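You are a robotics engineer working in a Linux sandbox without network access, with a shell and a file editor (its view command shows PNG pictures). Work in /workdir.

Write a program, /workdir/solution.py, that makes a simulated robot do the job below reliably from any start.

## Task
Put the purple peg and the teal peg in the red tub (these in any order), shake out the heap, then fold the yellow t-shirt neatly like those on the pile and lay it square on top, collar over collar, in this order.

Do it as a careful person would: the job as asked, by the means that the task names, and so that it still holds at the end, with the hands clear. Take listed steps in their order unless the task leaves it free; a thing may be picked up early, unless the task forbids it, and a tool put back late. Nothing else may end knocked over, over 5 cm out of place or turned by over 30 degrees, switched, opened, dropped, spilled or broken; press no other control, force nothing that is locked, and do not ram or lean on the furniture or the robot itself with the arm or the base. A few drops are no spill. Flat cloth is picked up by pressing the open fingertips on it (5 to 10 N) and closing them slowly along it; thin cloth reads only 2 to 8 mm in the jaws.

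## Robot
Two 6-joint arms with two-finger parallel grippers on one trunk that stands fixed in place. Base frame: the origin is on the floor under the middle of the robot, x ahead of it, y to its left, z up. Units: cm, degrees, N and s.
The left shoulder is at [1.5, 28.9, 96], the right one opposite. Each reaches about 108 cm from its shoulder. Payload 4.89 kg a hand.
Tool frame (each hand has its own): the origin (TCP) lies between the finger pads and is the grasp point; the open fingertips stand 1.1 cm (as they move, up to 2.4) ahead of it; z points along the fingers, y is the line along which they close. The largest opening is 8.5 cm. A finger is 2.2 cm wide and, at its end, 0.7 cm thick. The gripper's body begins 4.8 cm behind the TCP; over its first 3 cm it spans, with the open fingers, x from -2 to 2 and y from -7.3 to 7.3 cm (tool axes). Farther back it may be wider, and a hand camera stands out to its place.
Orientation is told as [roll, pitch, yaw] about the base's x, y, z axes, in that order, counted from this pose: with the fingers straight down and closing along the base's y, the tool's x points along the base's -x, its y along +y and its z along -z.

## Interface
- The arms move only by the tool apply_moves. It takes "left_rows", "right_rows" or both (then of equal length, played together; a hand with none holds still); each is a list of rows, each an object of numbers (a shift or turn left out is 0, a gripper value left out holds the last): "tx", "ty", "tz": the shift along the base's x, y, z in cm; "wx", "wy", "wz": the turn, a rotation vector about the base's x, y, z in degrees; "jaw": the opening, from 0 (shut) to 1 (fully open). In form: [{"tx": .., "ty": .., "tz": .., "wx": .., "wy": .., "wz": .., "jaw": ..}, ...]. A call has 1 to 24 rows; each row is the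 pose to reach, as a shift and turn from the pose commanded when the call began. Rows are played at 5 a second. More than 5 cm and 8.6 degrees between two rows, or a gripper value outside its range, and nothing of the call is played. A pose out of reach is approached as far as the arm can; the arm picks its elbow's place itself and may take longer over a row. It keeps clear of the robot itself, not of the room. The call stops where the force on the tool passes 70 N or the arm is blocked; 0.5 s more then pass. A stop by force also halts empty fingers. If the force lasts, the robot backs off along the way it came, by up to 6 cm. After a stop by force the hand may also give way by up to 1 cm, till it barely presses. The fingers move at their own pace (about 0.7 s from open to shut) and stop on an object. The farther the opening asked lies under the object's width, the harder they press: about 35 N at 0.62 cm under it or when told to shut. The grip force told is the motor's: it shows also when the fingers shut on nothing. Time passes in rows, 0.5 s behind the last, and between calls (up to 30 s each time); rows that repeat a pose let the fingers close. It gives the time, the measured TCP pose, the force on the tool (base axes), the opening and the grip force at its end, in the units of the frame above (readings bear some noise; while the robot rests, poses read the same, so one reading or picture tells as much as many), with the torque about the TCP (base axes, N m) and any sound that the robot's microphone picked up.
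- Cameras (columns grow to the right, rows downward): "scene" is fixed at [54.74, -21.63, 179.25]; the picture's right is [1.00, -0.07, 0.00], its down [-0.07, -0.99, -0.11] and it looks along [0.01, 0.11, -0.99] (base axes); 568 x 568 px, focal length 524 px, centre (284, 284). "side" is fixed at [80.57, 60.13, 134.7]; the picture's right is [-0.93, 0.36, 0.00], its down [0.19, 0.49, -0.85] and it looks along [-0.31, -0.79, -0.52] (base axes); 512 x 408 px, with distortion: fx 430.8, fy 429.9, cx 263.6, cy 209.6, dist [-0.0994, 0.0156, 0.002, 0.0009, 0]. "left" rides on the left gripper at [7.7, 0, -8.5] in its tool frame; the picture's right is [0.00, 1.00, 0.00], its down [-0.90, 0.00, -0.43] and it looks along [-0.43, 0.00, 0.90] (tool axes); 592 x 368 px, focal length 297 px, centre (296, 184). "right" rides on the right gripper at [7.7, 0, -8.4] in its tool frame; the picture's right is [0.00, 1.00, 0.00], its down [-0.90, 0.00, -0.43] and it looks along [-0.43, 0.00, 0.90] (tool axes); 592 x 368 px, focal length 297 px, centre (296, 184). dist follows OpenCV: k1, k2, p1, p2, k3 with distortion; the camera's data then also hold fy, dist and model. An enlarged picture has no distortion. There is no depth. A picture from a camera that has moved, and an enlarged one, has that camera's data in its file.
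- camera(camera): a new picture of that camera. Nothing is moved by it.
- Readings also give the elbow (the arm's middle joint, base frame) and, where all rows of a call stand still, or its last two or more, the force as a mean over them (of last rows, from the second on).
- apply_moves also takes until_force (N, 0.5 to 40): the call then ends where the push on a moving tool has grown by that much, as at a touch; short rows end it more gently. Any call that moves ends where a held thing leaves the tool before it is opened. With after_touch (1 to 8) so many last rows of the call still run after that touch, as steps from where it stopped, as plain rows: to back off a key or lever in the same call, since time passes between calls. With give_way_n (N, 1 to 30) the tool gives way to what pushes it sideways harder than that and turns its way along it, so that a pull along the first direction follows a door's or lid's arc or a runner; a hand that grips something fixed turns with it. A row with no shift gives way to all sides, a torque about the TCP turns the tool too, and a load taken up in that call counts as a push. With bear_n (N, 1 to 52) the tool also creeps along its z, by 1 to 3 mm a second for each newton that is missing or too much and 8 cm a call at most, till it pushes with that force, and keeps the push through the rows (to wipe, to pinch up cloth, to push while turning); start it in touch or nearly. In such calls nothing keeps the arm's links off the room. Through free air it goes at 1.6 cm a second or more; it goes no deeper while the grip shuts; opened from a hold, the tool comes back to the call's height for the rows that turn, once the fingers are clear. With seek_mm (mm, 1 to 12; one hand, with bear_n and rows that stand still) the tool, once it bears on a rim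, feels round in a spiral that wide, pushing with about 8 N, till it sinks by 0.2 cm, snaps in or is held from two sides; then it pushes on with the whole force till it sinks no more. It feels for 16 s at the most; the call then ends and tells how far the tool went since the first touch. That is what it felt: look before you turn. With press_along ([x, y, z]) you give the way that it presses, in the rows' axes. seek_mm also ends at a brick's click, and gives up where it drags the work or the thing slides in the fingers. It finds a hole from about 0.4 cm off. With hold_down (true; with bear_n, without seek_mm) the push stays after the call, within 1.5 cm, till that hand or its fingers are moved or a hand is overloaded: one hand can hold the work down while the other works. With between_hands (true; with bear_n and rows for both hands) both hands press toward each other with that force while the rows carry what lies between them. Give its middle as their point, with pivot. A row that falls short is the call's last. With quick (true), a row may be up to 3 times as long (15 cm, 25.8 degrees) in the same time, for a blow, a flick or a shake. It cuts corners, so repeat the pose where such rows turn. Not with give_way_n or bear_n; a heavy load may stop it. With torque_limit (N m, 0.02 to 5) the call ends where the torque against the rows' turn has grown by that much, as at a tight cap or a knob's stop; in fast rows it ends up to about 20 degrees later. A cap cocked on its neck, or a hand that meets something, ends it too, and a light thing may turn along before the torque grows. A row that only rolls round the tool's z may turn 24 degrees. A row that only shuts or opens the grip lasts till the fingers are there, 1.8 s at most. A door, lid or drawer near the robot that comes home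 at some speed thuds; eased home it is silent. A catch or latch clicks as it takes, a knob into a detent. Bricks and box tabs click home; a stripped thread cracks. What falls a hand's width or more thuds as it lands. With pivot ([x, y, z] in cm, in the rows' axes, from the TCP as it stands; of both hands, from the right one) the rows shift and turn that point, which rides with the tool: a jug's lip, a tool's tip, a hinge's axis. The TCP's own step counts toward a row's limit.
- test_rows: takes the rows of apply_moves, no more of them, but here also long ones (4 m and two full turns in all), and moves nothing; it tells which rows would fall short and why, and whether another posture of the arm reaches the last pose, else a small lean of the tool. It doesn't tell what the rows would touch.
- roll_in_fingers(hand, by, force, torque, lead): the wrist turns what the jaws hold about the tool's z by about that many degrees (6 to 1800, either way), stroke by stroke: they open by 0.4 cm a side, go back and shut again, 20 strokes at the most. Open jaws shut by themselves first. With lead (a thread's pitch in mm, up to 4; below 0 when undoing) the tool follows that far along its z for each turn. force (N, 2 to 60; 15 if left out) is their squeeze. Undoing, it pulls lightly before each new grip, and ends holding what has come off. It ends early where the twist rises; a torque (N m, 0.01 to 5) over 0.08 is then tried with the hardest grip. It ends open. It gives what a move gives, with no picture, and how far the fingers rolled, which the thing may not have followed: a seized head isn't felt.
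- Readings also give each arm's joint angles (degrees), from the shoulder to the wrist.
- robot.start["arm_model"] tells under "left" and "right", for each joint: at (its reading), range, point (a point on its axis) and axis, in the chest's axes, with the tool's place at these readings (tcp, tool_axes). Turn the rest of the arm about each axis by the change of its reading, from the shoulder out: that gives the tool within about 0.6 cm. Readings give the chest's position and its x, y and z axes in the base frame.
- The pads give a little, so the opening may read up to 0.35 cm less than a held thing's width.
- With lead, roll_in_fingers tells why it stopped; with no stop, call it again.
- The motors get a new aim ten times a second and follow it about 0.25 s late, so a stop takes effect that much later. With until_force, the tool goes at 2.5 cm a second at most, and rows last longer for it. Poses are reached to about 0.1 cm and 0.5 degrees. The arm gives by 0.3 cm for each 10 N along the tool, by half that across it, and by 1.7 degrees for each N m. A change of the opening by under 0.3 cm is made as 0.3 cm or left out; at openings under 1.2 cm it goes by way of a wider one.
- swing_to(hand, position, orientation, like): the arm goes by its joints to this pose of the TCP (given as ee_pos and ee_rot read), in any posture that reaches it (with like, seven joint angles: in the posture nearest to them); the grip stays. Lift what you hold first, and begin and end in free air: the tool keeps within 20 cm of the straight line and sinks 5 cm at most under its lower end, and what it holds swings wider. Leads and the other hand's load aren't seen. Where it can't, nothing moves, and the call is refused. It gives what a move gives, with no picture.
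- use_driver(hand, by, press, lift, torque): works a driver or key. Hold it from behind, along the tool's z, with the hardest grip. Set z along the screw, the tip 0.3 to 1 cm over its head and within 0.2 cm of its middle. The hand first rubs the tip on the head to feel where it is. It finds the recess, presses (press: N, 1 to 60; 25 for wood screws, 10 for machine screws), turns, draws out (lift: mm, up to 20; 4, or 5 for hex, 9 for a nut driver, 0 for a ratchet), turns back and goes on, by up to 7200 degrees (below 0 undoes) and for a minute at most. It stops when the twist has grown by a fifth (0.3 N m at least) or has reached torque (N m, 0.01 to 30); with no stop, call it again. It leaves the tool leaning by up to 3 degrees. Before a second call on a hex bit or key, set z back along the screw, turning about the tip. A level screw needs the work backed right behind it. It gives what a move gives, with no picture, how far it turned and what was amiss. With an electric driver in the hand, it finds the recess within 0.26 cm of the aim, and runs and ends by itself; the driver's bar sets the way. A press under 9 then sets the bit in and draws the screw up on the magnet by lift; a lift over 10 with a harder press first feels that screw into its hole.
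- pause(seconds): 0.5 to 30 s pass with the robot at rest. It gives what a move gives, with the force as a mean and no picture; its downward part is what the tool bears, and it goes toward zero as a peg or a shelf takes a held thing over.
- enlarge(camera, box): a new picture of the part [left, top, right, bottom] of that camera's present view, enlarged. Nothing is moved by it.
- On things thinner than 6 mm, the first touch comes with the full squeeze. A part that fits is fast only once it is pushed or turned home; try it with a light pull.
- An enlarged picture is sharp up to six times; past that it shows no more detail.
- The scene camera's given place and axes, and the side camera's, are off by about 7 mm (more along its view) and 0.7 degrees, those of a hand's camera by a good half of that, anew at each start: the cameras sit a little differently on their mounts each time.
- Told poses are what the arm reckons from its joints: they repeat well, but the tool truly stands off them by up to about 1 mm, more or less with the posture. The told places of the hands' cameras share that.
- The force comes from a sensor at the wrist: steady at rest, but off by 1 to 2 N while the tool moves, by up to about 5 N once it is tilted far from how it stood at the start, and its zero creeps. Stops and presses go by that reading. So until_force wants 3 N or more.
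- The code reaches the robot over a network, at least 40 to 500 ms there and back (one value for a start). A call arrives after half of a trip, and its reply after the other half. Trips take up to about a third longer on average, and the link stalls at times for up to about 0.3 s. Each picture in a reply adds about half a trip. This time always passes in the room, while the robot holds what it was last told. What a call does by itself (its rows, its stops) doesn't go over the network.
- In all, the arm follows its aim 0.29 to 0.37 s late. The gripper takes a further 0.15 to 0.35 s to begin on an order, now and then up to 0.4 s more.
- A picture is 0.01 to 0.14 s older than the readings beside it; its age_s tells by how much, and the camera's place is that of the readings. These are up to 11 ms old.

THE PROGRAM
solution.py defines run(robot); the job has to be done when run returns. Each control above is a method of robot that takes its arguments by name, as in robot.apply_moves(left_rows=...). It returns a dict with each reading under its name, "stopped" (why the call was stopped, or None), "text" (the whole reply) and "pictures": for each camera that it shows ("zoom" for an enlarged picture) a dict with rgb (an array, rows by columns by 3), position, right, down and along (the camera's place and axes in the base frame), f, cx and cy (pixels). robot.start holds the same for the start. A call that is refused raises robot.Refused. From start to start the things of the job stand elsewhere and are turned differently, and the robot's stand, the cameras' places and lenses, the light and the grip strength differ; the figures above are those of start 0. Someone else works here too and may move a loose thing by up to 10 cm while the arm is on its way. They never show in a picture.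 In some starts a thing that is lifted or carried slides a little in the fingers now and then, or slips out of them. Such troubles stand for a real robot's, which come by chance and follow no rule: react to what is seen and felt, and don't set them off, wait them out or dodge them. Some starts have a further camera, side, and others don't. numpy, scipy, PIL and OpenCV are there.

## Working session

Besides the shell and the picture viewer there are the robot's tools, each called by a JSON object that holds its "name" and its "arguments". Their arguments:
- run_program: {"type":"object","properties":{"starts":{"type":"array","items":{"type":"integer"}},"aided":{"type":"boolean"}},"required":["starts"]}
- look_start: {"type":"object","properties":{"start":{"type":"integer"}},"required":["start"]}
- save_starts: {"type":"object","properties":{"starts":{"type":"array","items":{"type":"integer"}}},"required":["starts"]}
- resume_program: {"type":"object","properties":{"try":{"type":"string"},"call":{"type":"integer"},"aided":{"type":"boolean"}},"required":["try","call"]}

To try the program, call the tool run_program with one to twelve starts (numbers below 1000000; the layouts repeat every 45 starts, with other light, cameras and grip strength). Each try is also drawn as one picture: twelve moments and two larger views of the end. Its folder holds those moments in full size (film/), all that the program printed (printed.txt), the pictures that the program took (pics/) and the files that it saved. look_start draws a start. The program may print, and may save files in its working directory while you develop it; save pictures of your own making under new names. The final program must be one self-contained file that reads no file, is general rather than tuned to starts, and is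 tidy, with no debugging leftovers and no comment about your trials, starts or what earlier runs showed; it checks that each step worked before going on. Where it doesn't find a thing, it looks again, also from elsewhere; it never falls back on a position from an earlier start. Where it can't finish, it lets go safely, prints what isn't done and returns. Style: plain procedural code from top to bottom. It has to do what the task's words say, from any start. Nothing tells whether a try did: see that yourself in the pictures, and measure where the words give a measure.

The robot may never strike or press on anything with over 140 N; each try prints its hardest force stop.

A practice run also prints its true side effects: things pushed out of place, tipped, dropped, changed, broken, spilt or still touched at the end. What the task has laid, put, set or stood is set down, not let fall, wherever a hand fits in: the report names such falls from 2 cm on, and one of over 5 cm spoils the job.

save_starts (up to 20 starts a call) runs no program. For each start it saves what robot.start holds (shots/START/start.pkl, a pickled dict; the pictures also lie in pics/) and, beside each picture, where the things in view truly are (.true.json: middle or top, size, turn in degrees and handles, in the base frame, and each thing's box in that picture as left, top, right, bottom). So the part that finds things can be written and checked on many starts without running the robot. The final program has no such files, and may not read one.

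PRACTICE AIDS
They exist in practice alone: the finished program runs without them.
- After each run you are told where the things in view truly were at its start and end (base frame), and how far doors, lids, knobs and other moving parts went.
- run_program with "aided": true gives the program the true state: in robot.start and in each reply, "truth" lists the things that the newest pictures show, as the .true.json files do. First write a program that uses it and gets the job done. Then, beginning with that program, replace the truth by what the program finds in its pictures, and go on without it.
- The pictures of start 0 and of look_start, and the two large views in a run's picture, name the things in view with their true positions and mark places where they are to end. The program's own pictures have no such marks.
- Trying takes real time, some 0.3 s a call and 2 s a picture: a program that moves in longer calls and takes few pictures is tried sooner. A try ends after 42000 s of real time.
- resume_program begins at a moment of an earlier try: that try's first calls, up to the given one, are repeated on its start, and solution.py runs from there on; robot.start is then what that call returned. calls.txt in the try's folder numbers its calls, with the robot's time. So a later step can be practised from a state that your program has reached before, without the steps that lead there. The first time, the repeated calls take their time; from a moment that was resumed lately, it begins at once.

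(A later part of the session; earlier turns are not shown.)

{"name": "run_program", "arguments": {"starts": [52,54,59,49,45,62,61,46,48,55,51,56], "aided": true}}

```text
start 52: the program ran to its end; ended at 291 s after 145 calls; force stops 0; side effects: none; picture: runs/011_start52/film.png
truly, at the start (base frame, cm): purple peg middle [64.5, -25.1, 74.8], turned -31.0 degrees; red tub top [43.5, -5.2, 74.4], turned 140.0 degrees; teal peg middle [76.5, -29.4, 74.8], turned -81.0 degrees; yellow t-shirt middle [73.8, -4.1, 77.2], its own corners (two of the hem, then the upper outer ends) [[68.6, -10.0, 74.1], [73.0, -4.3, 74.1], [84.2, -7.5, 74.1], [64.5, -2.5, 74.1]], the middle of its top edge [81.3, 0.3, 74.5], 20% lying open; small washing basket middle [65.8, 26.3, 78.2], turned -150.0 degrees; red tub middle [43.5, -5.2, 75.5], turned -40.0 degrees
truly, at the end (base frame, cm): purple peg middle [46.2, -4.9, 75.2], turned -43.0 degrees; red tub top [43.6, -5.1, 74.4], turned 140.0 degrees; teal peg middle [41.3, -4.9, 75.2], turned -40.0 degrees; yellow t-shirt middle [95.4, -40.9, 80.0], its own corners (two of the hem, then the upper outer ends) [[93.8, -34.1, 80.7], [95.2, -38.2, 78.4], [108.8, -35.7, 74.3], [94.7, -40.3, 80.4]], the middle of its top edge [100.2, -34.6, 78.4], 26% lying open; folded blue t-shirt middle [95.4, -41.8, 77.1], turned -46.0 degrees; folded green t-shirt middle [96.0, -40.9, 75.0], turned -48.0 degrees; small washing basket middle [65.8, 26.3, 78.2], turned -150.0 degrees

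start 54: the program ran to its end; ended at 307 s after 162 calls; force stops 1, the hardest at 70 N; side effects: none; picture: runs/011_start54/film.png
truly, at the start (base frame, cm): purple peg middle [63.3, -27.7, 74.8], turned -121.0 degrees; red tub top [45.4, -1.8, 74.4], turned 169.0 degrees; teal peg middle [77.2, -33.4, 74.8], turned 112.0 degrees; yellow t-shirt middle [74.7, -5.8, 77.2], its own corners (two of the hem, then the upper outer ends) [[79.9, 0.1, 74.1], [75.5, -5.6, 74.1], [64.3, -2.4, 74.1], [84.0, -7.4, 74.1]], the middle of its top edge [67.2, -10.2, 74.5], 21% lying open; small washing basket middle [66.4, 27.8, 78.2], turned -137.0 degrees; red tub middle [45.4, -1.8, 75.5], turned -11.0 degrees
truly, at the end (base frame, cm): purple peg middle [47.4, -0.5, 75.2], turned 163.0 degrees; red tub top [45.3, -1.9, 74.4], turned 169.0 degrees; teal peg middle [43.0, -3.1, 75.2], turned 169.0 degrees; yellow t-shirt middle [100.6, -41.3, 80.1], its own corners (two of the hem, then the upper outer ends) [[100.6, -36.6, 79.0], [103.9, -43.6, 78.6], [108.6, -44.2, 78.2], [98.0, -31.6, 78.6]], the middle of its top edge [104.4, -38.7, 78.4], 30% lying open; folded blue t-shirt middle [99.5, -42.5, 77.1], turned -52.0 degrees; folded green t-shirt middle [100.5, -42.0, 75.0], turned -55.0 degrees; small washing basket middle [66.4, 28.1, 78.2], turned -137.0 degrees

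start 59: the program ran to its end; ended at 293 s after 150 calls; force stops 0; side effects: none; picture: runs/011_start59/film.png
truly, at the start (base frame, cm): purple peg middle [68.8, -22.0, 74.8], turned 38.0 degrees; red tub top [43.7, 4.9, 74.4], turned 164.0 degrees; teal peg middle [81.5, -34.7, 74.8], turned -82.0 degrees; yellow t-shirt middle [77.3, -0.5, 77.2], its own corners (two of the hem, then the upper outer ends) [[72.1, -6.5, 74.1], [76.5, -0.7, 74.1], [87.8, -4.0, 74.1], [68.0, 1.0, 74.1]], the middle of its top edge [84.9, 3.8, 74.5], 20% lying open; small washing basket middle [72.7, 33.4, 78.2], turned -148.0 degrees; red tub middle [43.7, 4.9, 75.5], turned -16.0 degrees
truly, at the end (base frame, cm): purple peg middle [45.6, 5.5, 75.2], turned -22.0 degrees; red tub top [43.5, 4.5, 74.4], turned 165.0 degrees; teal peg middle [41.3, 3.1, 75.2], turned -16.0 degrees; yellow t-shirt middle [102.8, -44.6, 80.1], its own corners (two of the hem, then the upper outer ends) [[105.4, -37.6, 79.1], [108.0, -46.2, 78.9], [109.8, -44.3, 78.3], [106.6, -43.9, 79.2]], the middle of its top edge [113.6, -42.7, 80.0], 27% lying open; folded blue t-shirt middle [102.7, -44.1, 77.1], turned -67.0 degrees; folded green t-shirt middle [103.1, -43.2, 75.0], turned -69.0 degrees; small washing basket middle [72.7, 33.4, 78.2], turned -148.0 degrees

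start 49: the simulator could not run this start; take another

start 45: the program ran to its end; ended at 195 s after 93 calls; force stops 1, the hardest at 70 N; side effects: none; picture: runs/011_start45/film.png
truly, at the start (base frame, cm): purple peg middle [68.5, -25.4, 74.8], turned 7.0 degrees; red tub top [46.1, 0.0, 74.4], turned 158.0 degrees; teal peg middle [85.9, -29.9, 74.8], turned -168.0 degrees; yellow t-shirt middle [80.9, -4.1, 77.2], its own corners (two of the hem, then the upper outer ends) [[75.6, -10.0, 74.1], [80.1, -4.3, 74.1], [91.3, -7.5, 74.1], [71.6, -2.5, 74.1]], the middle of its top edge [88.4, 0.3, 74.5], 20% lying open; small washing basket middle [70.2, 26.7, 78.2], turned -132.0 degrees; red tub middle [46.1, 0.0, 75.5], turned -22.0 degrees
truly, at the end (base frame, cm): purple peg middle [48.4, 1.1, 75.2], turned -26.0 degrees; red tub top [46.1, 0.0, 74.4], turned 158.0 degrees; teal peg middle [43.8, -0.5, 75.2], turned 157.0 degrees; yellow t-shirt middle [86.3, -5.0, 74.6], its own corners (two of the hem, then the upper outer ends) [[65.0, -20.5, 74.2], [66.2, 9.2, 76.3], [94.4, 13.6, 74.5], [92.7, -23.6, 74.9]], the middle of its top edge [104.3, -5.0, 74.2], 87% lying open; small washing basket middle [70.8, 25.7, 78.2], turned -138.0 degrees; red tub middle [46.1, 0.0, 75.5], turned -22.0 degrees
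Not done: fold the t-shirt, lay it on the pile (stopped in row 14 (right hand): the force on the tool passed its limit at 70 N (the readings are from after the stop); the commanded pose is now the measured one).

start 62: the program ran to its end; ended at 31 s after 24 calls; force stops 0; side effects: none; picture: runs/011_start62/film.png
truly, at the start (base frame, cm): purple peg middle [65.5, -29.8, 74.8], turned -54.0 degrees; red tub top [39.8, 1.1, 74.4], turned 141.0 degrees; teal peg middle [74.8, -29.1, 74.8], turned -88.0 degrees; yellow t-shirt middle [74.7, -5.8, 77.2], its own corners (two of the hem, then the upper outer ends) [[79.9, 0.1, 74.1], [75.5, -5.6, 74.1], [64.3, -2.4, 74.1], [84.0, -7.4, 74.1]], the middle of its top edge [67.2, -10.2, 74.5], 21% lying open; red tub middle [39.8, 1.1, 75.5], turned -39.0 degrees; small washing basket middle [67.7, 27.4, 78.2], turned -123.0 degrees
truly, at the end (base frame, cm): purple peg middle [65.5, -29.8, 74.8], turned -54.0 degrees; red tub top [39.8, 1.1, 74.4], turned 141.0 degrees; teal peg middle [74.8, -29.1, 74.8], turned -88.0 degrees; yellow t-shirt middle [74.7, -5.8, 77.2], its own corners (two of the hem, then the upper outer ends) [[79.9, 0.1, 74.1], [75.5, -5.6, 74.1], [64.3, -2.4, 74.1], [84.0, -7.4, 74.1]], the middle of its top edge [67.2, -10.2, 74.5], 21% lying open
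Not done: put the pegs in the tub, shake out the heap, fold the t-shirt, lay it on the pile (the red tub was not found).

start 61: the program ran to its end; ended at 279 s after 139 calls; force stops 0; side effects: none; picture: runs/011_start61/film.png
truly, at the start (base frame, cm): purple peg middle [71.6, -30.7, 74.8], turned 36.0 degrees; red tub top [50.5, -0.7, 74.4], turned 99.0 degrees; teal peg middle [83.6, -38.2, 74.8], turned 142.0 degrees; yellow t-shirt middle [77.3, -7.6, 77.2], its own corners (two of the hem, then the upper outer ends) [[72.1, -13.5, 74.1], [76.5, -7.8, 74.1], [87.8, -11.1, 74.1], [68.0, -6.1, 74.1]], the middle of its top edge [84.9, -3.3, 74.5], 20% lying open; small washing basket middle [65.8, 21.2, 78.2], turned -130.0 degrees; red tub middle [50.5, -0.7, 75.5], turned -81.0 degrees
truly, at the end (base frame, cm): purple peg middle [52.0, -2.4, 75.2], turned -86.0 degrees; red tub top [50.1, -0.8, 74.4], turned 100.0 degrees; teal peg middle [48.0, 0.9, 75.2], turned 100.0 degrees; yellow t-shirt middle [101.8, -50.4, 80.3], its own corners (two of the hem, then the upper outer ends) [[101.2, -45.8, 80.9], [105.4, -52.9, 78.3], [110.8, -44.3, 75.3], [98.3, -42.2, 78.7]], the middle of its top edge [102.1, -47.9, 78.3], 28% lying open; folded blue t-shirt middle [99.0, -51.8, 77.1], turned -38.0 degrees; folded green t-shirt middle [99.1, -50.3, 75.0], turned -40.0 degrees; small washing basket middle [65.8, 21.2, 78.2], turned -130.0 degrees

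start 46: the program ran to its end; ended at 291 s after 143 calls; force stops 0; side effects: none; picture: runs/011_start46/film.png
truly, at the start (base frame, cm): purple peg middle [66.5, -20.6, 74.8], turned 116.0 degrees; red tub top [46.7, 1.6, 74.4], turned 137.0 degrees; teal peg middle [81.9, -29.9, 74.8], turned -75.0 degrees; yellow t-shirt middle [78.2, -2.3, 77.2], its own corners (two of the hem, then the upper outer ends) [[83.5, 3.6, 74.1], [79.0, -2.1, 74.1], [67.8, 1.2, 74.1], [87.5, -3.8, 74.1]], the middle of its top edge [70.7, -6.6, 74.5], 21% lying open; red tub middle [46.7, 1.6, 75.5], turned -43.0 degrees; small washing basket middle [70.2, 28.9, 78.2], turned -121.0 degrees
truly, at the end (base frame, cm): purple peg middle [49.1, 1.5, 75.2], turned 132.0 degrees; red tub top [46.6, 1.4, 74.4], turned 138.0 degrees; teal peg middle [44.1, 1.5, 75.2], turned -44.0 degrees; yellow t-shirt middle [93.1, -52.6, 78.3], its own corners (two of the hem, then the upper outer ends) [[94.6, -49.9, 78.6], [99.1, -55.5, 78.9], [95.8, -48.1, 80.3], [98.7, -47.1, 78.7]], the middle of its top edge [100.8, -45.5, 79.2], 25% lying open; folded blue t-shirt middle [100.0, -44.5, 77.1], turned -46.0 degrees; folded green t-shirt middle [100.6, -43.6, 75.0], turned -48.0 degrees; small washing basket middle [69.3, 31.6, 78.2], turned -126.0 degrees

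start 48: the program ran to its end; ended at 194 s after 97 calls; force stops 0; side effects: none; picture: runs/011_start48/film.png
truly, at the start (base frame, cm): purple peg middle [72.6, -30.4, 74.8], turned -32.0 degrees; red tub top [52.5, 0.8, 74.4], turned 107.0 degrees; teal peg middle [88.3, -33.4, 74.8], turned 13.0 degrees; yellow t-shirt middle [84.4, -7.6, 77.2], its own corners (two of the hem, then the upper outer ends) [[79.2, -13.5, 74.1], [83.6, -7.8, 74.1], [94.8, -11.1, 74.1], [75.1, -6.1, 74.1]], the middle of its top edge [91.9, -3.3, 74.5], 20% lying open; red tub middle [52.5, 0.8, 75.5], turned -73.0 degrees; small washing basket middle [73.9, 23.7, 78.2], turned -135.0 degrees
truly, at the end (base frame, cm): purple peg middle [54.6, -0.3, 75.2], turned -75.0 degrees; red tub top [52.3, 1.4, 74.4], turned 107.0 degrees; teal peg middle [50.4, 2.4, 75.2], turned -73.0 degrees; yellow t-shirt middle [90.0, -13.3, 74.8], its own corners (two of the hem, then the upper outer ends) [[68.6, -25.8, 74.2], [69.0, -6.9, 76.2], [97.2, -14.5, 75.6], [97.5, -30.4, 75.1]], the middle of its top edge [106.5, -10.1, 74.7], 67% lying open; red tub middle [52.3, 1.4, 75.5], turned -73.0 degrees; small washing basket middle [73.2, 24.4, 78.2], turned -138.0 degrees; folded blue t-shirt middle [108.4, -49.7, 77.1], turned -54.0 degrees; folded green t-shirt middle [109.3, -49.3, 75.0], turned -56.0 degrees
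Not done: fold the t-shirt, lay it on the pile (a hand fell short of its goal).

start 55: the simulator could not run this start; take another

start 51: the simulator could not run this start; take another

start 56: the simulator could not run this start; take another
```

```bash
cd /workdir; ls runs | tail -30; cat src/v11.py; wc -l src/p/*; cat src/dev.py; cat build.sh
```

```text
006_start0
006_start1
007_start0
007_start1
008_start0
008_start1
008_start10
008_start14
008_start16
008_start17
008_start19
008_start3
008_start4
008_start7
008_start8
008_start9
009_start0
010_start1
011_start45
011_start46
011_start48
011_start49
011_start51
011_start52
011_start54
011_start55
011_start56
011_start59
011_start61
011_start62
VARIANTS = {}
for _i, _n in enumerate([52, 54, 59, 49, 45, 62, 61, 46, 48, 55, 51, 56]):
    VARIANTS[_n] = dict(SLEEVE_SLANT=(-.15, .3)[_i // 2 % 2], SLEEVE_LIFT=(2.5, 2.5, 5.)[_i // 2 % 3], STACK_BEND=(45., 35., 55.)[_i % 3],
                        BUNDLE_PITCH=0. if _n in (52, 62) else 15. if _n in (54, 59) else 30.)
  149 src/p/1_head.py
  240 src/p/2_arm.py
  246 src/p/3_see.py
  116 src/p/4_pegs.py
  419 src/p/5_cloth.py
 1170 total


# ---- development hooks
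import os, time, pickle, sys
_LOG = open('log.txt', 'a'); _D = {'pics': [], 'n': 0, 't0': time.time(), 'truth': None}
np.set_printoptions(precision=1, suppress=True, linewidth=250)
def _fmt(x):
    if isinstance(x, dict): return '{' + ' '.join('%s:%s' % (k, _fmt(v)) for k, v in x.items() if k != 'cells') + '}'
    if isinstance(x, (list, tuple)): return '[' + ' '.join(_fmt(v) for v in x) + ']'
    if isinstance(x, (float, np.floating)): return '%.4g' % x
    if isinstance(x, np.ndarray) and x.shape == (2,) and abs(np.linalg.norm(x) - 1) < 1e-3: return '<%.1f>' % angle_of(x)
    return str(x)
def note(*a): _LOG.write(' '.join(_fmt(x) for x in a) + '\n'); _LOG.flush()
def _caller():
    f = sys._getframe(2); names = []
    while f and len(names) < 2:
        if f.f_code.co_name not in ('play', 'move', 'choose', 'with_leans', '<listcomp>', '<dictcomp>'): names.append(f.f_code.co_name)
        f = f.f_back
    return '<'.join(names)
def brief(r, n, options):
    extra = [l for l in r['text'].split('\n') if l and not l.startswith(('clock', 'left_', 'right_', 'chest')) and 'joints allow' not in l]
    note('  .', _caller(), 'n%d' % n, options or '', 'clk', r['clock'], 'real %.0f' % (time.time() - _D['t0']),
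         *['| %s F%s w%.2f' % (measured_pose(h, state[h][3])[:6], np.array(r[h + '_contact_force']), r[h + '_width']) for h in HANDS], r['stopped'] or '', extra or '')
def tight(options, balls, strains, best):
    o = overlap(*[balls[h][best[h]][None] for h in HANDS])[0]; s = [strains[h][best[h]] for h in HANDS]
    if o > 0.3 or max(s) > 0.3: note('  TIGHT', _caller(), 'overlap', o, 'strain', s, *[options[h][0][best[h]] for h in HANDS])
class _Spy:
    def __init__(s, robot): s.r = robot; s.Refused = robot.Refused
    def __getattr__(s, k): return getattr(s.r, k)
    def camera(s, camera):
        r = s.r.camera(camera=camera)
        if r.get('truth'): _D['truth'] = {**(_D['truth'] or {}), **{t['name']: t for t in r['truth']}}
        return r
def keep(cam, picture): _D['pics'] = _D['pics'][-3:] + [(cam, dict(picture), state['reply'].get(cam + '_width'))]
def snap(tag, mask=None, n=2):
    _D['n'] += 1; t = (_D['truth'] or {}).get('yellow t-shirt')
    if t and tag not in ('peg', 'tub', 'pegs', 'pile'): note('TRUTH', tag, {k: v for k, v in t.items() if k not in ('name', 'box', 'corners')})
    pickle.dump({'pics': _D['pics'][-n:], 'truth': _D['truth'], 'mask': None if mask is None else np.packbits(mask), 'table': state['table'],
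                 'hands': {h: state[h] for h in HANDS}, 'pile': {k: v for k, v in state.get('pile', {}).items() if k != 'cells'}}, open('%02d_%s.pkl' % (_D['n'], tag), 'wb'))
def _shots(tag, cams):
    _D['truth'] = {k: v for k, v in (_D['truth'] or {}).items() if k != 'yellow t-shirt'}
    for c in cams: keep(c, state['robot'].camera(camera=c)['pictures'][c])
    snap(tag, n=len(cams))
def hand_shots(tag, hands):
    if tag in SHOTS: _shots(tag + 'H', list(hands))
def fixed_shots(tag):
    if tag in SHOTS: _shots(tag + 'F', [c for c in ('side', 'scene') if c in state['robot'].start['pictures']][:2])
SHOTS = ('taut', 'lifted', 'over', 'down', 'trouble')
def start_number(): return int(os.getcwd().split('start')[-1].split('_')[0])
def variant():
    state['robot'] = _Spy(state['robot'])
    v = VARIANTS.get(start_number(), {}); globals().update(v); note('variant', v)
_find_site = find_site
def find_site(footprint, reached, angles, wish):
    o, a = _find_site(footprint, reached, angles, wish); _D['n'] += 1
    im = np.dstack([np.clip(state['room'] * 20 + 128, 0, 255).astype('u1')] * 3); im[state['room'] < 0, 2] = 0
    for h, d in state['obstacles']: im[abs(d) < 0.3] = (255, 0, 255)
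    for p in o + np.array(footprint) @ np.array([a, left_of(a)]): cv2.circle(im, tuple(int(v) for v in ((p - MAP_CORNER) / CELL)[::-1]), 2, (0, 0, 255), -1)
    cv2.imwrite('%02d_site.png' % _D['n'], np.rot90(im)); return o, a
#!/bin/bash
# build.sh dev [variants.py] | final
cd /workdir
if [ "$1" = final ]; then cat src/p/*.py | grep -v '#dev$' > solution.py
else (cat src/p/*.py src/dev.py; if [ -n "$2" ]; then cat "$2"; else echo 'VARIANTS = {}'; fi) > solution.py; fi
python3 -c "import ast;ast.parse(open('/workdir/solution.py').read())"; wc -l solution.py
```

```bash
cd /workdir; cat src/p/1_head.py src/p/2_arm.py
```

```text
"""Put two pegs in a tub, then shake out a t-shirt, fold it and lay it on a pile.

Units are cm, degrees and N, in the robot's base frame. The pose of a hand is the
vector [x, y, z, yaw, lean_x, lean_y, opening]: where its shut fingertips are, its
roll about the fingers, which way and how far the fingers lean from straight down,
and the gap between the jaws.
"""
import cv2
import numpy as np
from scipy import ndimage
from scipy.spatial.transform import Rotation

HANDS = ("left", "right")
SIDE = {"left": 1, "right": -1}
FULL_OPENING = 8.5
FINGER_LENGTH = 2.4          # from the TCP to the shut fingertips
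FINGERS_DOWN = np.diag([-1.0, 1.0, -1.0])

# The arms: the foot of each, the link lengths, and how far the wrist may be from the foot.
ARM_FOOT = {"left": np.array([6.0, 42.0, 96.0]), "right": np.array([6.0, -42.0, 96.0])}
UPPER_ARM, FOREARM, WRIST_OFFSET, WRIST_LINK, TOOL_LENGTH = 42.5, 39.2, 13.4, 10.0, 26.6
MAX_STRETCH = 80.4
MAX_ROLL = 165.0

# Balls that cover an arm. Each row: the share of the upper arm and of the forearm, then cm
# inward, along the wrist link, and along the tool's z, x and y, and last the radius.
BALLS = np.array(
    [[share, 0, 13.8, 0, 0, 0, 0, 9.5] for share in (0.5, 0.75, 1)]
    + [[1, 0, 1, 0, 0, 0, 0, 9.0]]
    + [[1, share, 1, 0, 0, 0, 0, 5.5] for share in (0.25, 0.45, 0.65, 0.85)]
    + [[1, 1, inward, 0, 0, 0, 0, 4.5] for inward in (-1, 6)]
    + [[1, 1, 13.4, link, 0, 0, 0, 5.7] for link in (-3, 1, 5)]
    + [[1, 1, 13.4, 10, along, 0, 0, 4.5] for along in (-3, 0.5, 4, 8, 12, 15.5)]
    + [[1, 1, 13.4, 10, 15.7, 7.7, 0, 3.3]]
    + [[1, 1, 13.4, 10, 18.8, 0, jaw, 2.7] for jaw in (-1, 1)]
    + [[1, 1, 13.4, 10, 24.4, 0, jaw, 1.0] for jaw in (-0.75, 0.75)])
LOW_BALLS = slice(6, None)   # those that can come near the table

# The map of the table top, indexed by x and y.
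CELL = 0.25
MAP_CORNER = np.array([20.0, -85.0])
MAP = np.stack(np.meshgrid(np.arange(480), np.arange(600), indexing="ij"), -1) * CELL + MAP_CORNER

CRUISE = 15.0                # height over the table at which empty hands cross it
HELD_WIDTH = 0.08            # shut jaws that read more than this hold something
THICKEST_CLOTH = 1.9         # and cloth reads less than this

HEAP_OPENING = 5.5
EDGE_OPENING = 4.2
EDGE_INSET = 0.6             # how far inside a cloth's edge the jaws are centred
EDGE_BITE = EDGE_INSET + EDGE_OPENING / 2
EDGE_FOLLOW = 0.7
SLEEVE_DROP = 28.0           # how far the shirt hangs down from its sleeves
HEM_DROP = 39.5              # and from its hem
SWING_REACH = 36.0           # how far past the hem's place the hands swing
FOLD_SLACK = 0.5
FOLD_ARCH = 0.8
FOLD_LEAN = 12.0
SIZE_MARGIN = 1.0            # a folded shirt measures this much more than its outline shows
BUNDLE_OPENING = 6.0
BUNDLE_BITE = 3.0            # how much of the folded shirt stands between the pads
BUNDLE_DOWN = 3.0
BUNDLE_SHUT = 2.3
BUNDLE_PITCH = 30.0          # the fingers slant along the fold, so that they reach farther
STACK_BEND = 45.0
STACK_BULGE = 1.0
SLEEVE_SLANT = -0.15
SLEEVE_LEVEL = 0.77
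SLEEVE_LIFT = 2.5
ROUNDS = 1

state = {}


class Mishap(Exception):
    """A step went wrong in a way that a new attempt may mend."""


class Missed(Mishap):
    """A pinch failed and left the shirt much as it lay."""


class GiveUp(Exception):
    """The job cannot be finished."""


# ---------------------------------------------------------------- plane geometry

def heading(angle):
    return np.array([np.cos(np.radians(angle)), np.sin(np.radians(angle))])


def angle_of(vector):
    return np.degrees(np.arctan2(vector[1], vector[0]))


def left_of(vector):
    return np.array([-vector[1], vector[0]])


def unit(vector):
    return vector / (np.linalg.norm(vector, axis=-1, keepdims=True) + 1e-9)


def wrap(angle, period=360.0):
    return (angle + period / 2) % period - period / 2


def cells(mask):
    return MAP[mask]


def map_value(layer, points):
    index = np.rint((np.asarray(points)[..., :2] - MAP_CORNER) / CELL).astype(int)
    return layer[np.clip(index[..., 0], 0, layer.shape[0] - 1), np.clip(index[..., 1], 0, layer.shape[1] - 1)]


def farthest(points, direction):
    """The middle of the few points that lie farthest in this direction."""
    along = points @ direction
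    return points[along > along.max() - 0.35].mean(0)


def rectangle(points):
    """The smallest rectangle round the points: middle, long axis, length and width."""
    middle, (first, second), angle = cv2.minAreaRect(points.astype(np.float32))
    axis = heading(angle if first >= second else angle + 90)
    return {"middle": np.array(middle), "axis": axis, "length": max(first, second), "width": min(first, second)}


def outline(points, outward, stations):
    """How far the points reach outward at each station along the direction to its left."""
    along, across = points @ outward, points @ left_of(outward)
    return np.array([along[abs(across - station) < 0.5].max(initial=-1e3) for station in stations])


def edge_line(points, outward, one_end, other_end):
    """The straight edge on the outward side, between two points: a point of it and its normal."""
    stations = np.linspace(one_end @ left_of(outward), other_end @ left_of(outward), 33)
    reach = outline(points, outward, stations)
    along = stations - stations[16]
    slope = np.median((reach[16:] - reach[:17]) / (along[16:] - along[:17]))
    offset = np.median(reach - slope * along)
    on_line = abs(reach - offset - slope * along) < 0.5
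    if on_line.sum() > 12:
        slope, offset = np.polyfit(along[on_line], reach[on_line], 1)
    return offset * outward + stations[16] * left_of(outward), unit(outward - slope * left_of(outward))


# ---------------------------------------------------------------- the arms

def pose(place, height, yaw, lean=(0, 0), opening=0.0):
    """A pose at a height over the table."""
    return np.array([place[0], place[1], state["table"] + height, yaw, lean[0], lean[1], opening], float)


def shifted(start, by=(0, 0), up=0.0, opening=None):
    moved = start + np.array([by[0], by[1], up, 0, 0, 0, 0])
    if opening is not None:
        moved[6] = opening
    return moved


def tool_axes(poses):
    zero = np.zeros(len(poses))
    lean = Rotation.from_rotvec(np.radians(np.column_stack([poses[:, 5], -poses[:, 4], zero])))
    roll = Rotation.from_rotvec(np.radians(np.column_stack([zero, zero, poses[:, 3]])))
    return (lean * roll).as_matrix() @ FINGERS_DOWN


def finger_shortening(opening):
    """How far the fingertips draw back as the jaws open."""
    return 5.7 - np.sqrt(5.7 ** 2 - (opening / 2 - 0.5) ** 2)


def turned_pose(tips, turn, near_yaw, opening):
    """The pose of a hand that is turned so from pointing straight down."""
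    fingers = turn.apply([0, 0, -1])
    lean = unit(fingers[:2]) * np.degrees(np.arccos(np.clip(-fingers[2], -1, 1)))
    roll = Rotation.from_rotvec(np.radians([lean[1], -lean[0], 0])).inv() * turn
    return np.array([*tips, near_yaw + wrap(np.degrees(roll.as_rotvec()[2]) - near_yaw), *lean, opening])


def measured_pose(hand, near_yaw):
    reply = state["reply"]
    turn = Rotation.from_euler("xyz", reply[hand + "_ee_rot"], degrees=True)
    tips = reply[hand + "_ee_pos"] + turn.apply([0, 0, -FINGER_LENGTH])
    return turned_pose(tips, turn, near_yaw, min(reply[hand + "_width"], FULL_OPENING))


def arm_balls(hand, poses):
    """For each pose: the middles of the balls that cover the arm, and by how many cm it is
    out of reach or too near the table and the things on it."""
    axes = tool_axes(poses)
    fingers = axes[:, :, 2]
    flange = poses[:, :3] - TOOL_LENGTH * fingers - ARM_FOOT[hand]
    distance = np.maximum(np.hypot(flange[:, 0], flange[:, 1]), WRIST_OFFSET)
    bearing = np.arctan2(flange[:, 1], flange[:, 0]) + SIDE[hand] * np.arcsin(WRIST_OFFSET / distance)
    normal = np.column_stack([-np.sin(bearing), np.cos(bearing), 0 * bearing])
    inward = -SIDE[hand] * normal
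    link = unit(np.cross(fingers, normal))
    wrist = flange - WRIST_LINK * link - WRIST_OFFSET * inward
    stretch = np.linalg.norm(wrist, axis=1, keepdims=True)
    along = (UPPER_ARM ** 2 - FOREARM ** 2 + stretch ** 2) / (2 * stretch)
    elbow = unit(wrist) * along + np.cross(unit(wrist), normal) * np.sqrt(np.maximum(UPPER_ARM ** 2 - along ** 2, 0))
    knuckle = axes[:, :, 1] * (2.0 + 0.32 * poses[:, 6:])
    parts = np.stack([elbow, wrist - elbow, inward, link, fingers, axes[:, :, 0], knuckle], 1)
    balls = ARM_FOOT[hand] + BALLS[:, :7] @ parts

    roll = np.arctan2((axes[:, :, 1] * link).sum(1), (axes[:, :, 1] * np.cross(link, fingers)).sum(1))
    strain = np.maximum(stretch[:, 0] - MAX_STRETCH, 0) * 3 + np.maximum(np.degrees(abs(roll)) - MAX_ROLL, 0)
    low = balls[:, LOW_BALLS]
    gap = np.full(low.shape[:2], 99.0)
    for height, distances in state["obstacles"]:
        above = np.maximum(low[..., 2] - state["table"] - height, 0)
        gap = np.minimum(gap, np.hypot(np.maximum(map_value(distances, low), 0), above))
    return balls, strain + np.maximum(BALLS[LOW_BALLS, 7] + 0.6 - gap, 0).max(1)


def overlap(balls, other_balls):
    """By how many cm the two arms come too near each other."""
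    gaps = np.linalg.norm(balls[:, :, None] - other_balls[:, None], axis=-1) - BALLS[:, 7, None] - BALLS[:, 7]
    return np.maximum(-gaps.min((1, 2)), 0)


def choose(options):
    """From each hand's (poses, costs), the cheapest poses that are in reach and clear."""
    wanted = list(options)
    options = {hand: options.get(hand, (state[hand][None], np.zeros(1))) for hand in HANDS}
    balls, costs, strains, best = {}, {}, {}, {}
    for hand, (poses, cost) in options.items():
        balls[hand], strains[hand] = arm_balls(hand, poses)
        costs[hand] = cost + 40 * strains[hand]
        best[hand] = costs[hand].argmin()
    for weight in (0.3, 1, 4, 30):
        if not overlap(*[balls[hand][best[hand]][None] for hand in HANDS])[0]:
            break
        for hand, other in (HANDS, HANDS[::-1]):
            few = np.argsort(costs[hand])[:250]
            best[hand] = few[(costs[hand][few] + weight * overlap(balls[hand][few], balls[other][best[other]][None])).argmin()]
    tight(options, balls, strains, best)  #dev
    return {hand: options[hand][0][best[hand]] for hand in wanted}


def leaning(wish, before=None):
    """Options for choose: the wished pose with any lean, the nearer the wish and the pose before the cheaper."""
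    steps = np.arange(-70, 71, 5.0)
    poses = np.tile(wish, (len(steps) ** 2, 1))
    poses[:, 4:6] += np.stack(np.meshgrid(steps, steps), -1).reshape(-1, 2)
    poses = poses[np.hypot(poses[:, 4], poses[:, 5]) <= 75]
    cost = ((poses[:, 4:6] - wish[4:6]) ** 2).sum(1) / 400
    if before is not None:
        cost += ((poses[:, 4:6] - before[4:6]) ** 2).sum(1) / 600
    return poses, cost


def pitched(place, yaws, opening):
    """Options for choose: poses with both fingertips on the table, the more upright the cheaper."""
    poses = np.array([pose(place + 0.6 * np.sin(np.radians(2 * pitch)) * heading(yaw), 1.1 * abs(np.sin(np.radians(pitch))),
                           yaw, pitch * heading(yaw), opening) for yaw in yaws for pitch in range(-44, 61, 4)])
    return poses, (poses[:, 4:6] ** 2).sum(1) / 400 + (wrap(poses[:, 3] - yaws[0], 180) / 15) ** 2


def with_leans(wishes):
    """A run of wished poses, each given the lean that keeps it in reach and clear."""
    goals, before = [], state
    for wish in wishes:
        before = choose({hand: leaning(wish[hand], before.get(hand)) for hand in wish})
        goals.append(before)
    return goals


def tcp_and_turn(poses):
    axes = tool_axes(poses)
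    return poses[:, :3] - FINGER_LENGTH * axes[:, :, 2], Rotation.from_matrix(axes)


def rows_through(goals, pace=4.5):
    """Each hand's poses, one for each row, on straight legs through the goals."""
    now = {hand: state[hand] for hand in HANDS if any(hand in goal for goal in goals)}
    rows = {hand: [] for hand in now}
    for goal in goals:
        count = 1
        for hand in goal:
            places, turns = tcp_and_turn(np.linspace(now[hand], goal[hand], 9))
            step = np.linalg.norm(np.diff(places, axis=0), axis=1).max() / pace
            turn = np.degrees((turns[1:] * turns[:-1].inv()).magnitude()).max() / 8.2
            count = max(count, int(np.ceil(8 * max(step, turn))))
        for hand in now:
            leg = np.linspace(now[hand], goal.get(hand, now[hand]), count + 1)[1:]
            leg[:, 6] = leg[-1, 6]
            rows[hand] += list(leg)
            now[hand] = leg[-1]
    return {hand: np.array(poses) for hand, poses in rows.items()}


def play(rows, **options):
    """Plays the rows. Returns why they ended early, or None."""
    for first in range(0, len(next(iter(rows.values()))), 24):
        arguments = {}
        for hand in rows:
            poses = np.vstack([state[hand], rows[hand][first:first + 24]])
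            places, turns = tcp_and_turn(poses)
            steps = np.hstack([places[1:] - places[0], np.degrees((turns[1:] * turns[0].inv()).as_rotvec())])
            arguments[hand + "_rows"] = [dict(zip(("tx", "ty", "tz", "wx", "wy", "wz"), step)) for step in steps.tolist()]
            for row, was, opening in zip(arguments[hand + "_rows"], poses[:, 6], poses[1:, 6]):
                if opening != was:
                    row["jaw"] = float(opening / FULL_OPENING)
            state[hand] = poses[-1]
        reply = state["reply"] = state["robot"].apply_moves(**arguments, **options)
        brief(reply, len(poses) - 1, options)  #dev
        reached = {hand: measured_pose(hand, state[hand][3]) for hand in rows}
        trouble = reply["stopped"]
        if not trouble and any(np.linalg.norm(reached[hand][:3] - state[hand][:3]) > 1.5 for hand in rows):
            trouble = "a hand fell short of its goal"
        if trouble:
            for hand in rows:
                gripping = state[hand][6] < 1.4 and reached[hand][6] < 2.4
                state[hand] = shifted(reached[hand], opening=state[hand][6] if gripping else None)
            return trouble
    return None


def move(*goals, pace=4.5):
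    trouble = play(rows_through(goals, pace))
    if trouble:
        raise Mishap(trouble)


def tightness(rows):
    """The worst want of reach or room along the rows, in cm."""
    shapes = [arm_balls(hand, rows.get(hand, state[hand][None])) for hand in HANDS]
    return (overlap(shapes[0][0], shapes[1][0]) + shapes[0][1] + shapes[1][1]).max()


def parked(hand):
    return np.array([52, 36 * SIDE[hand], state["table"] + 38, 0, 0, 0, state[hand][6]])


def raised(poses):
    """The poses lifted to the height at which hands cross the table."""
    return choose({hand: leaning(shifted(low, up=max(state["table"] + CRUISE - low[2], 0))) for hand, low in poses.items()})


def travel(goal):
    """Takes hands up, across the table and down to the goal, by a way that keeps the arms apart."""
    start, above = raised({hand: state[hand] for hand in goal}), raised(goal)
    ways = [[above]]
    for hand in goal:
        ways += [[{hand: above[hand]}, above], [{**above, hand: parked(hand)}, above]]
    ways.append([{hand: parked(hand) for hand in goal}, above])
    ways = [distinct([start, *way, goal]) for way in ways]
    if ways[0]:
        move(*min(ways, key=lambda way: round(tightness(rows_through(way)), 1) + 0.01 * len(way)))


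def distinct(goals):
    """The goals without those that change nothing."""
    now, kept = {hand: state[hand] for hand in HANDS}, []
    for goal in goals:
        if any(abs(goal[hand] - now[hand]).max() > 0.01 for hand in goal):
            kept.append(goal)
            now.update(goal)
    return kept


def feel(above, depth):
    """Lowers the shut right hand from a pose until it touches. Returns the height of what it touched."""
    travel({"left": parked("left"), "right": above})
    if not play(rows_through([{"right": shifted(above, up=-depth)}], 2.0), until_force=4):
        raise GiveUp("nothing was felt where a top was seen")
    touched = state["right"][2] - 0.7 * np.sin(np.radians(np.hypot(*above[4:6])))
    move({"right": above})
    return touched


def holds(hand):
    return state[hand][6] < 1.4 and state["reply"][hand + "_width"] > HELD_WIDTH


def hold_cloth(hands):
    return all(holds(hand) and state["reply"][hand + "_width"] < THICKEST_CLOTH for hand in hands)


def check_grip(hands):
    if not hold_cloth(hands):
        raise Mishap("the cloth slipped out of the fingers")
```

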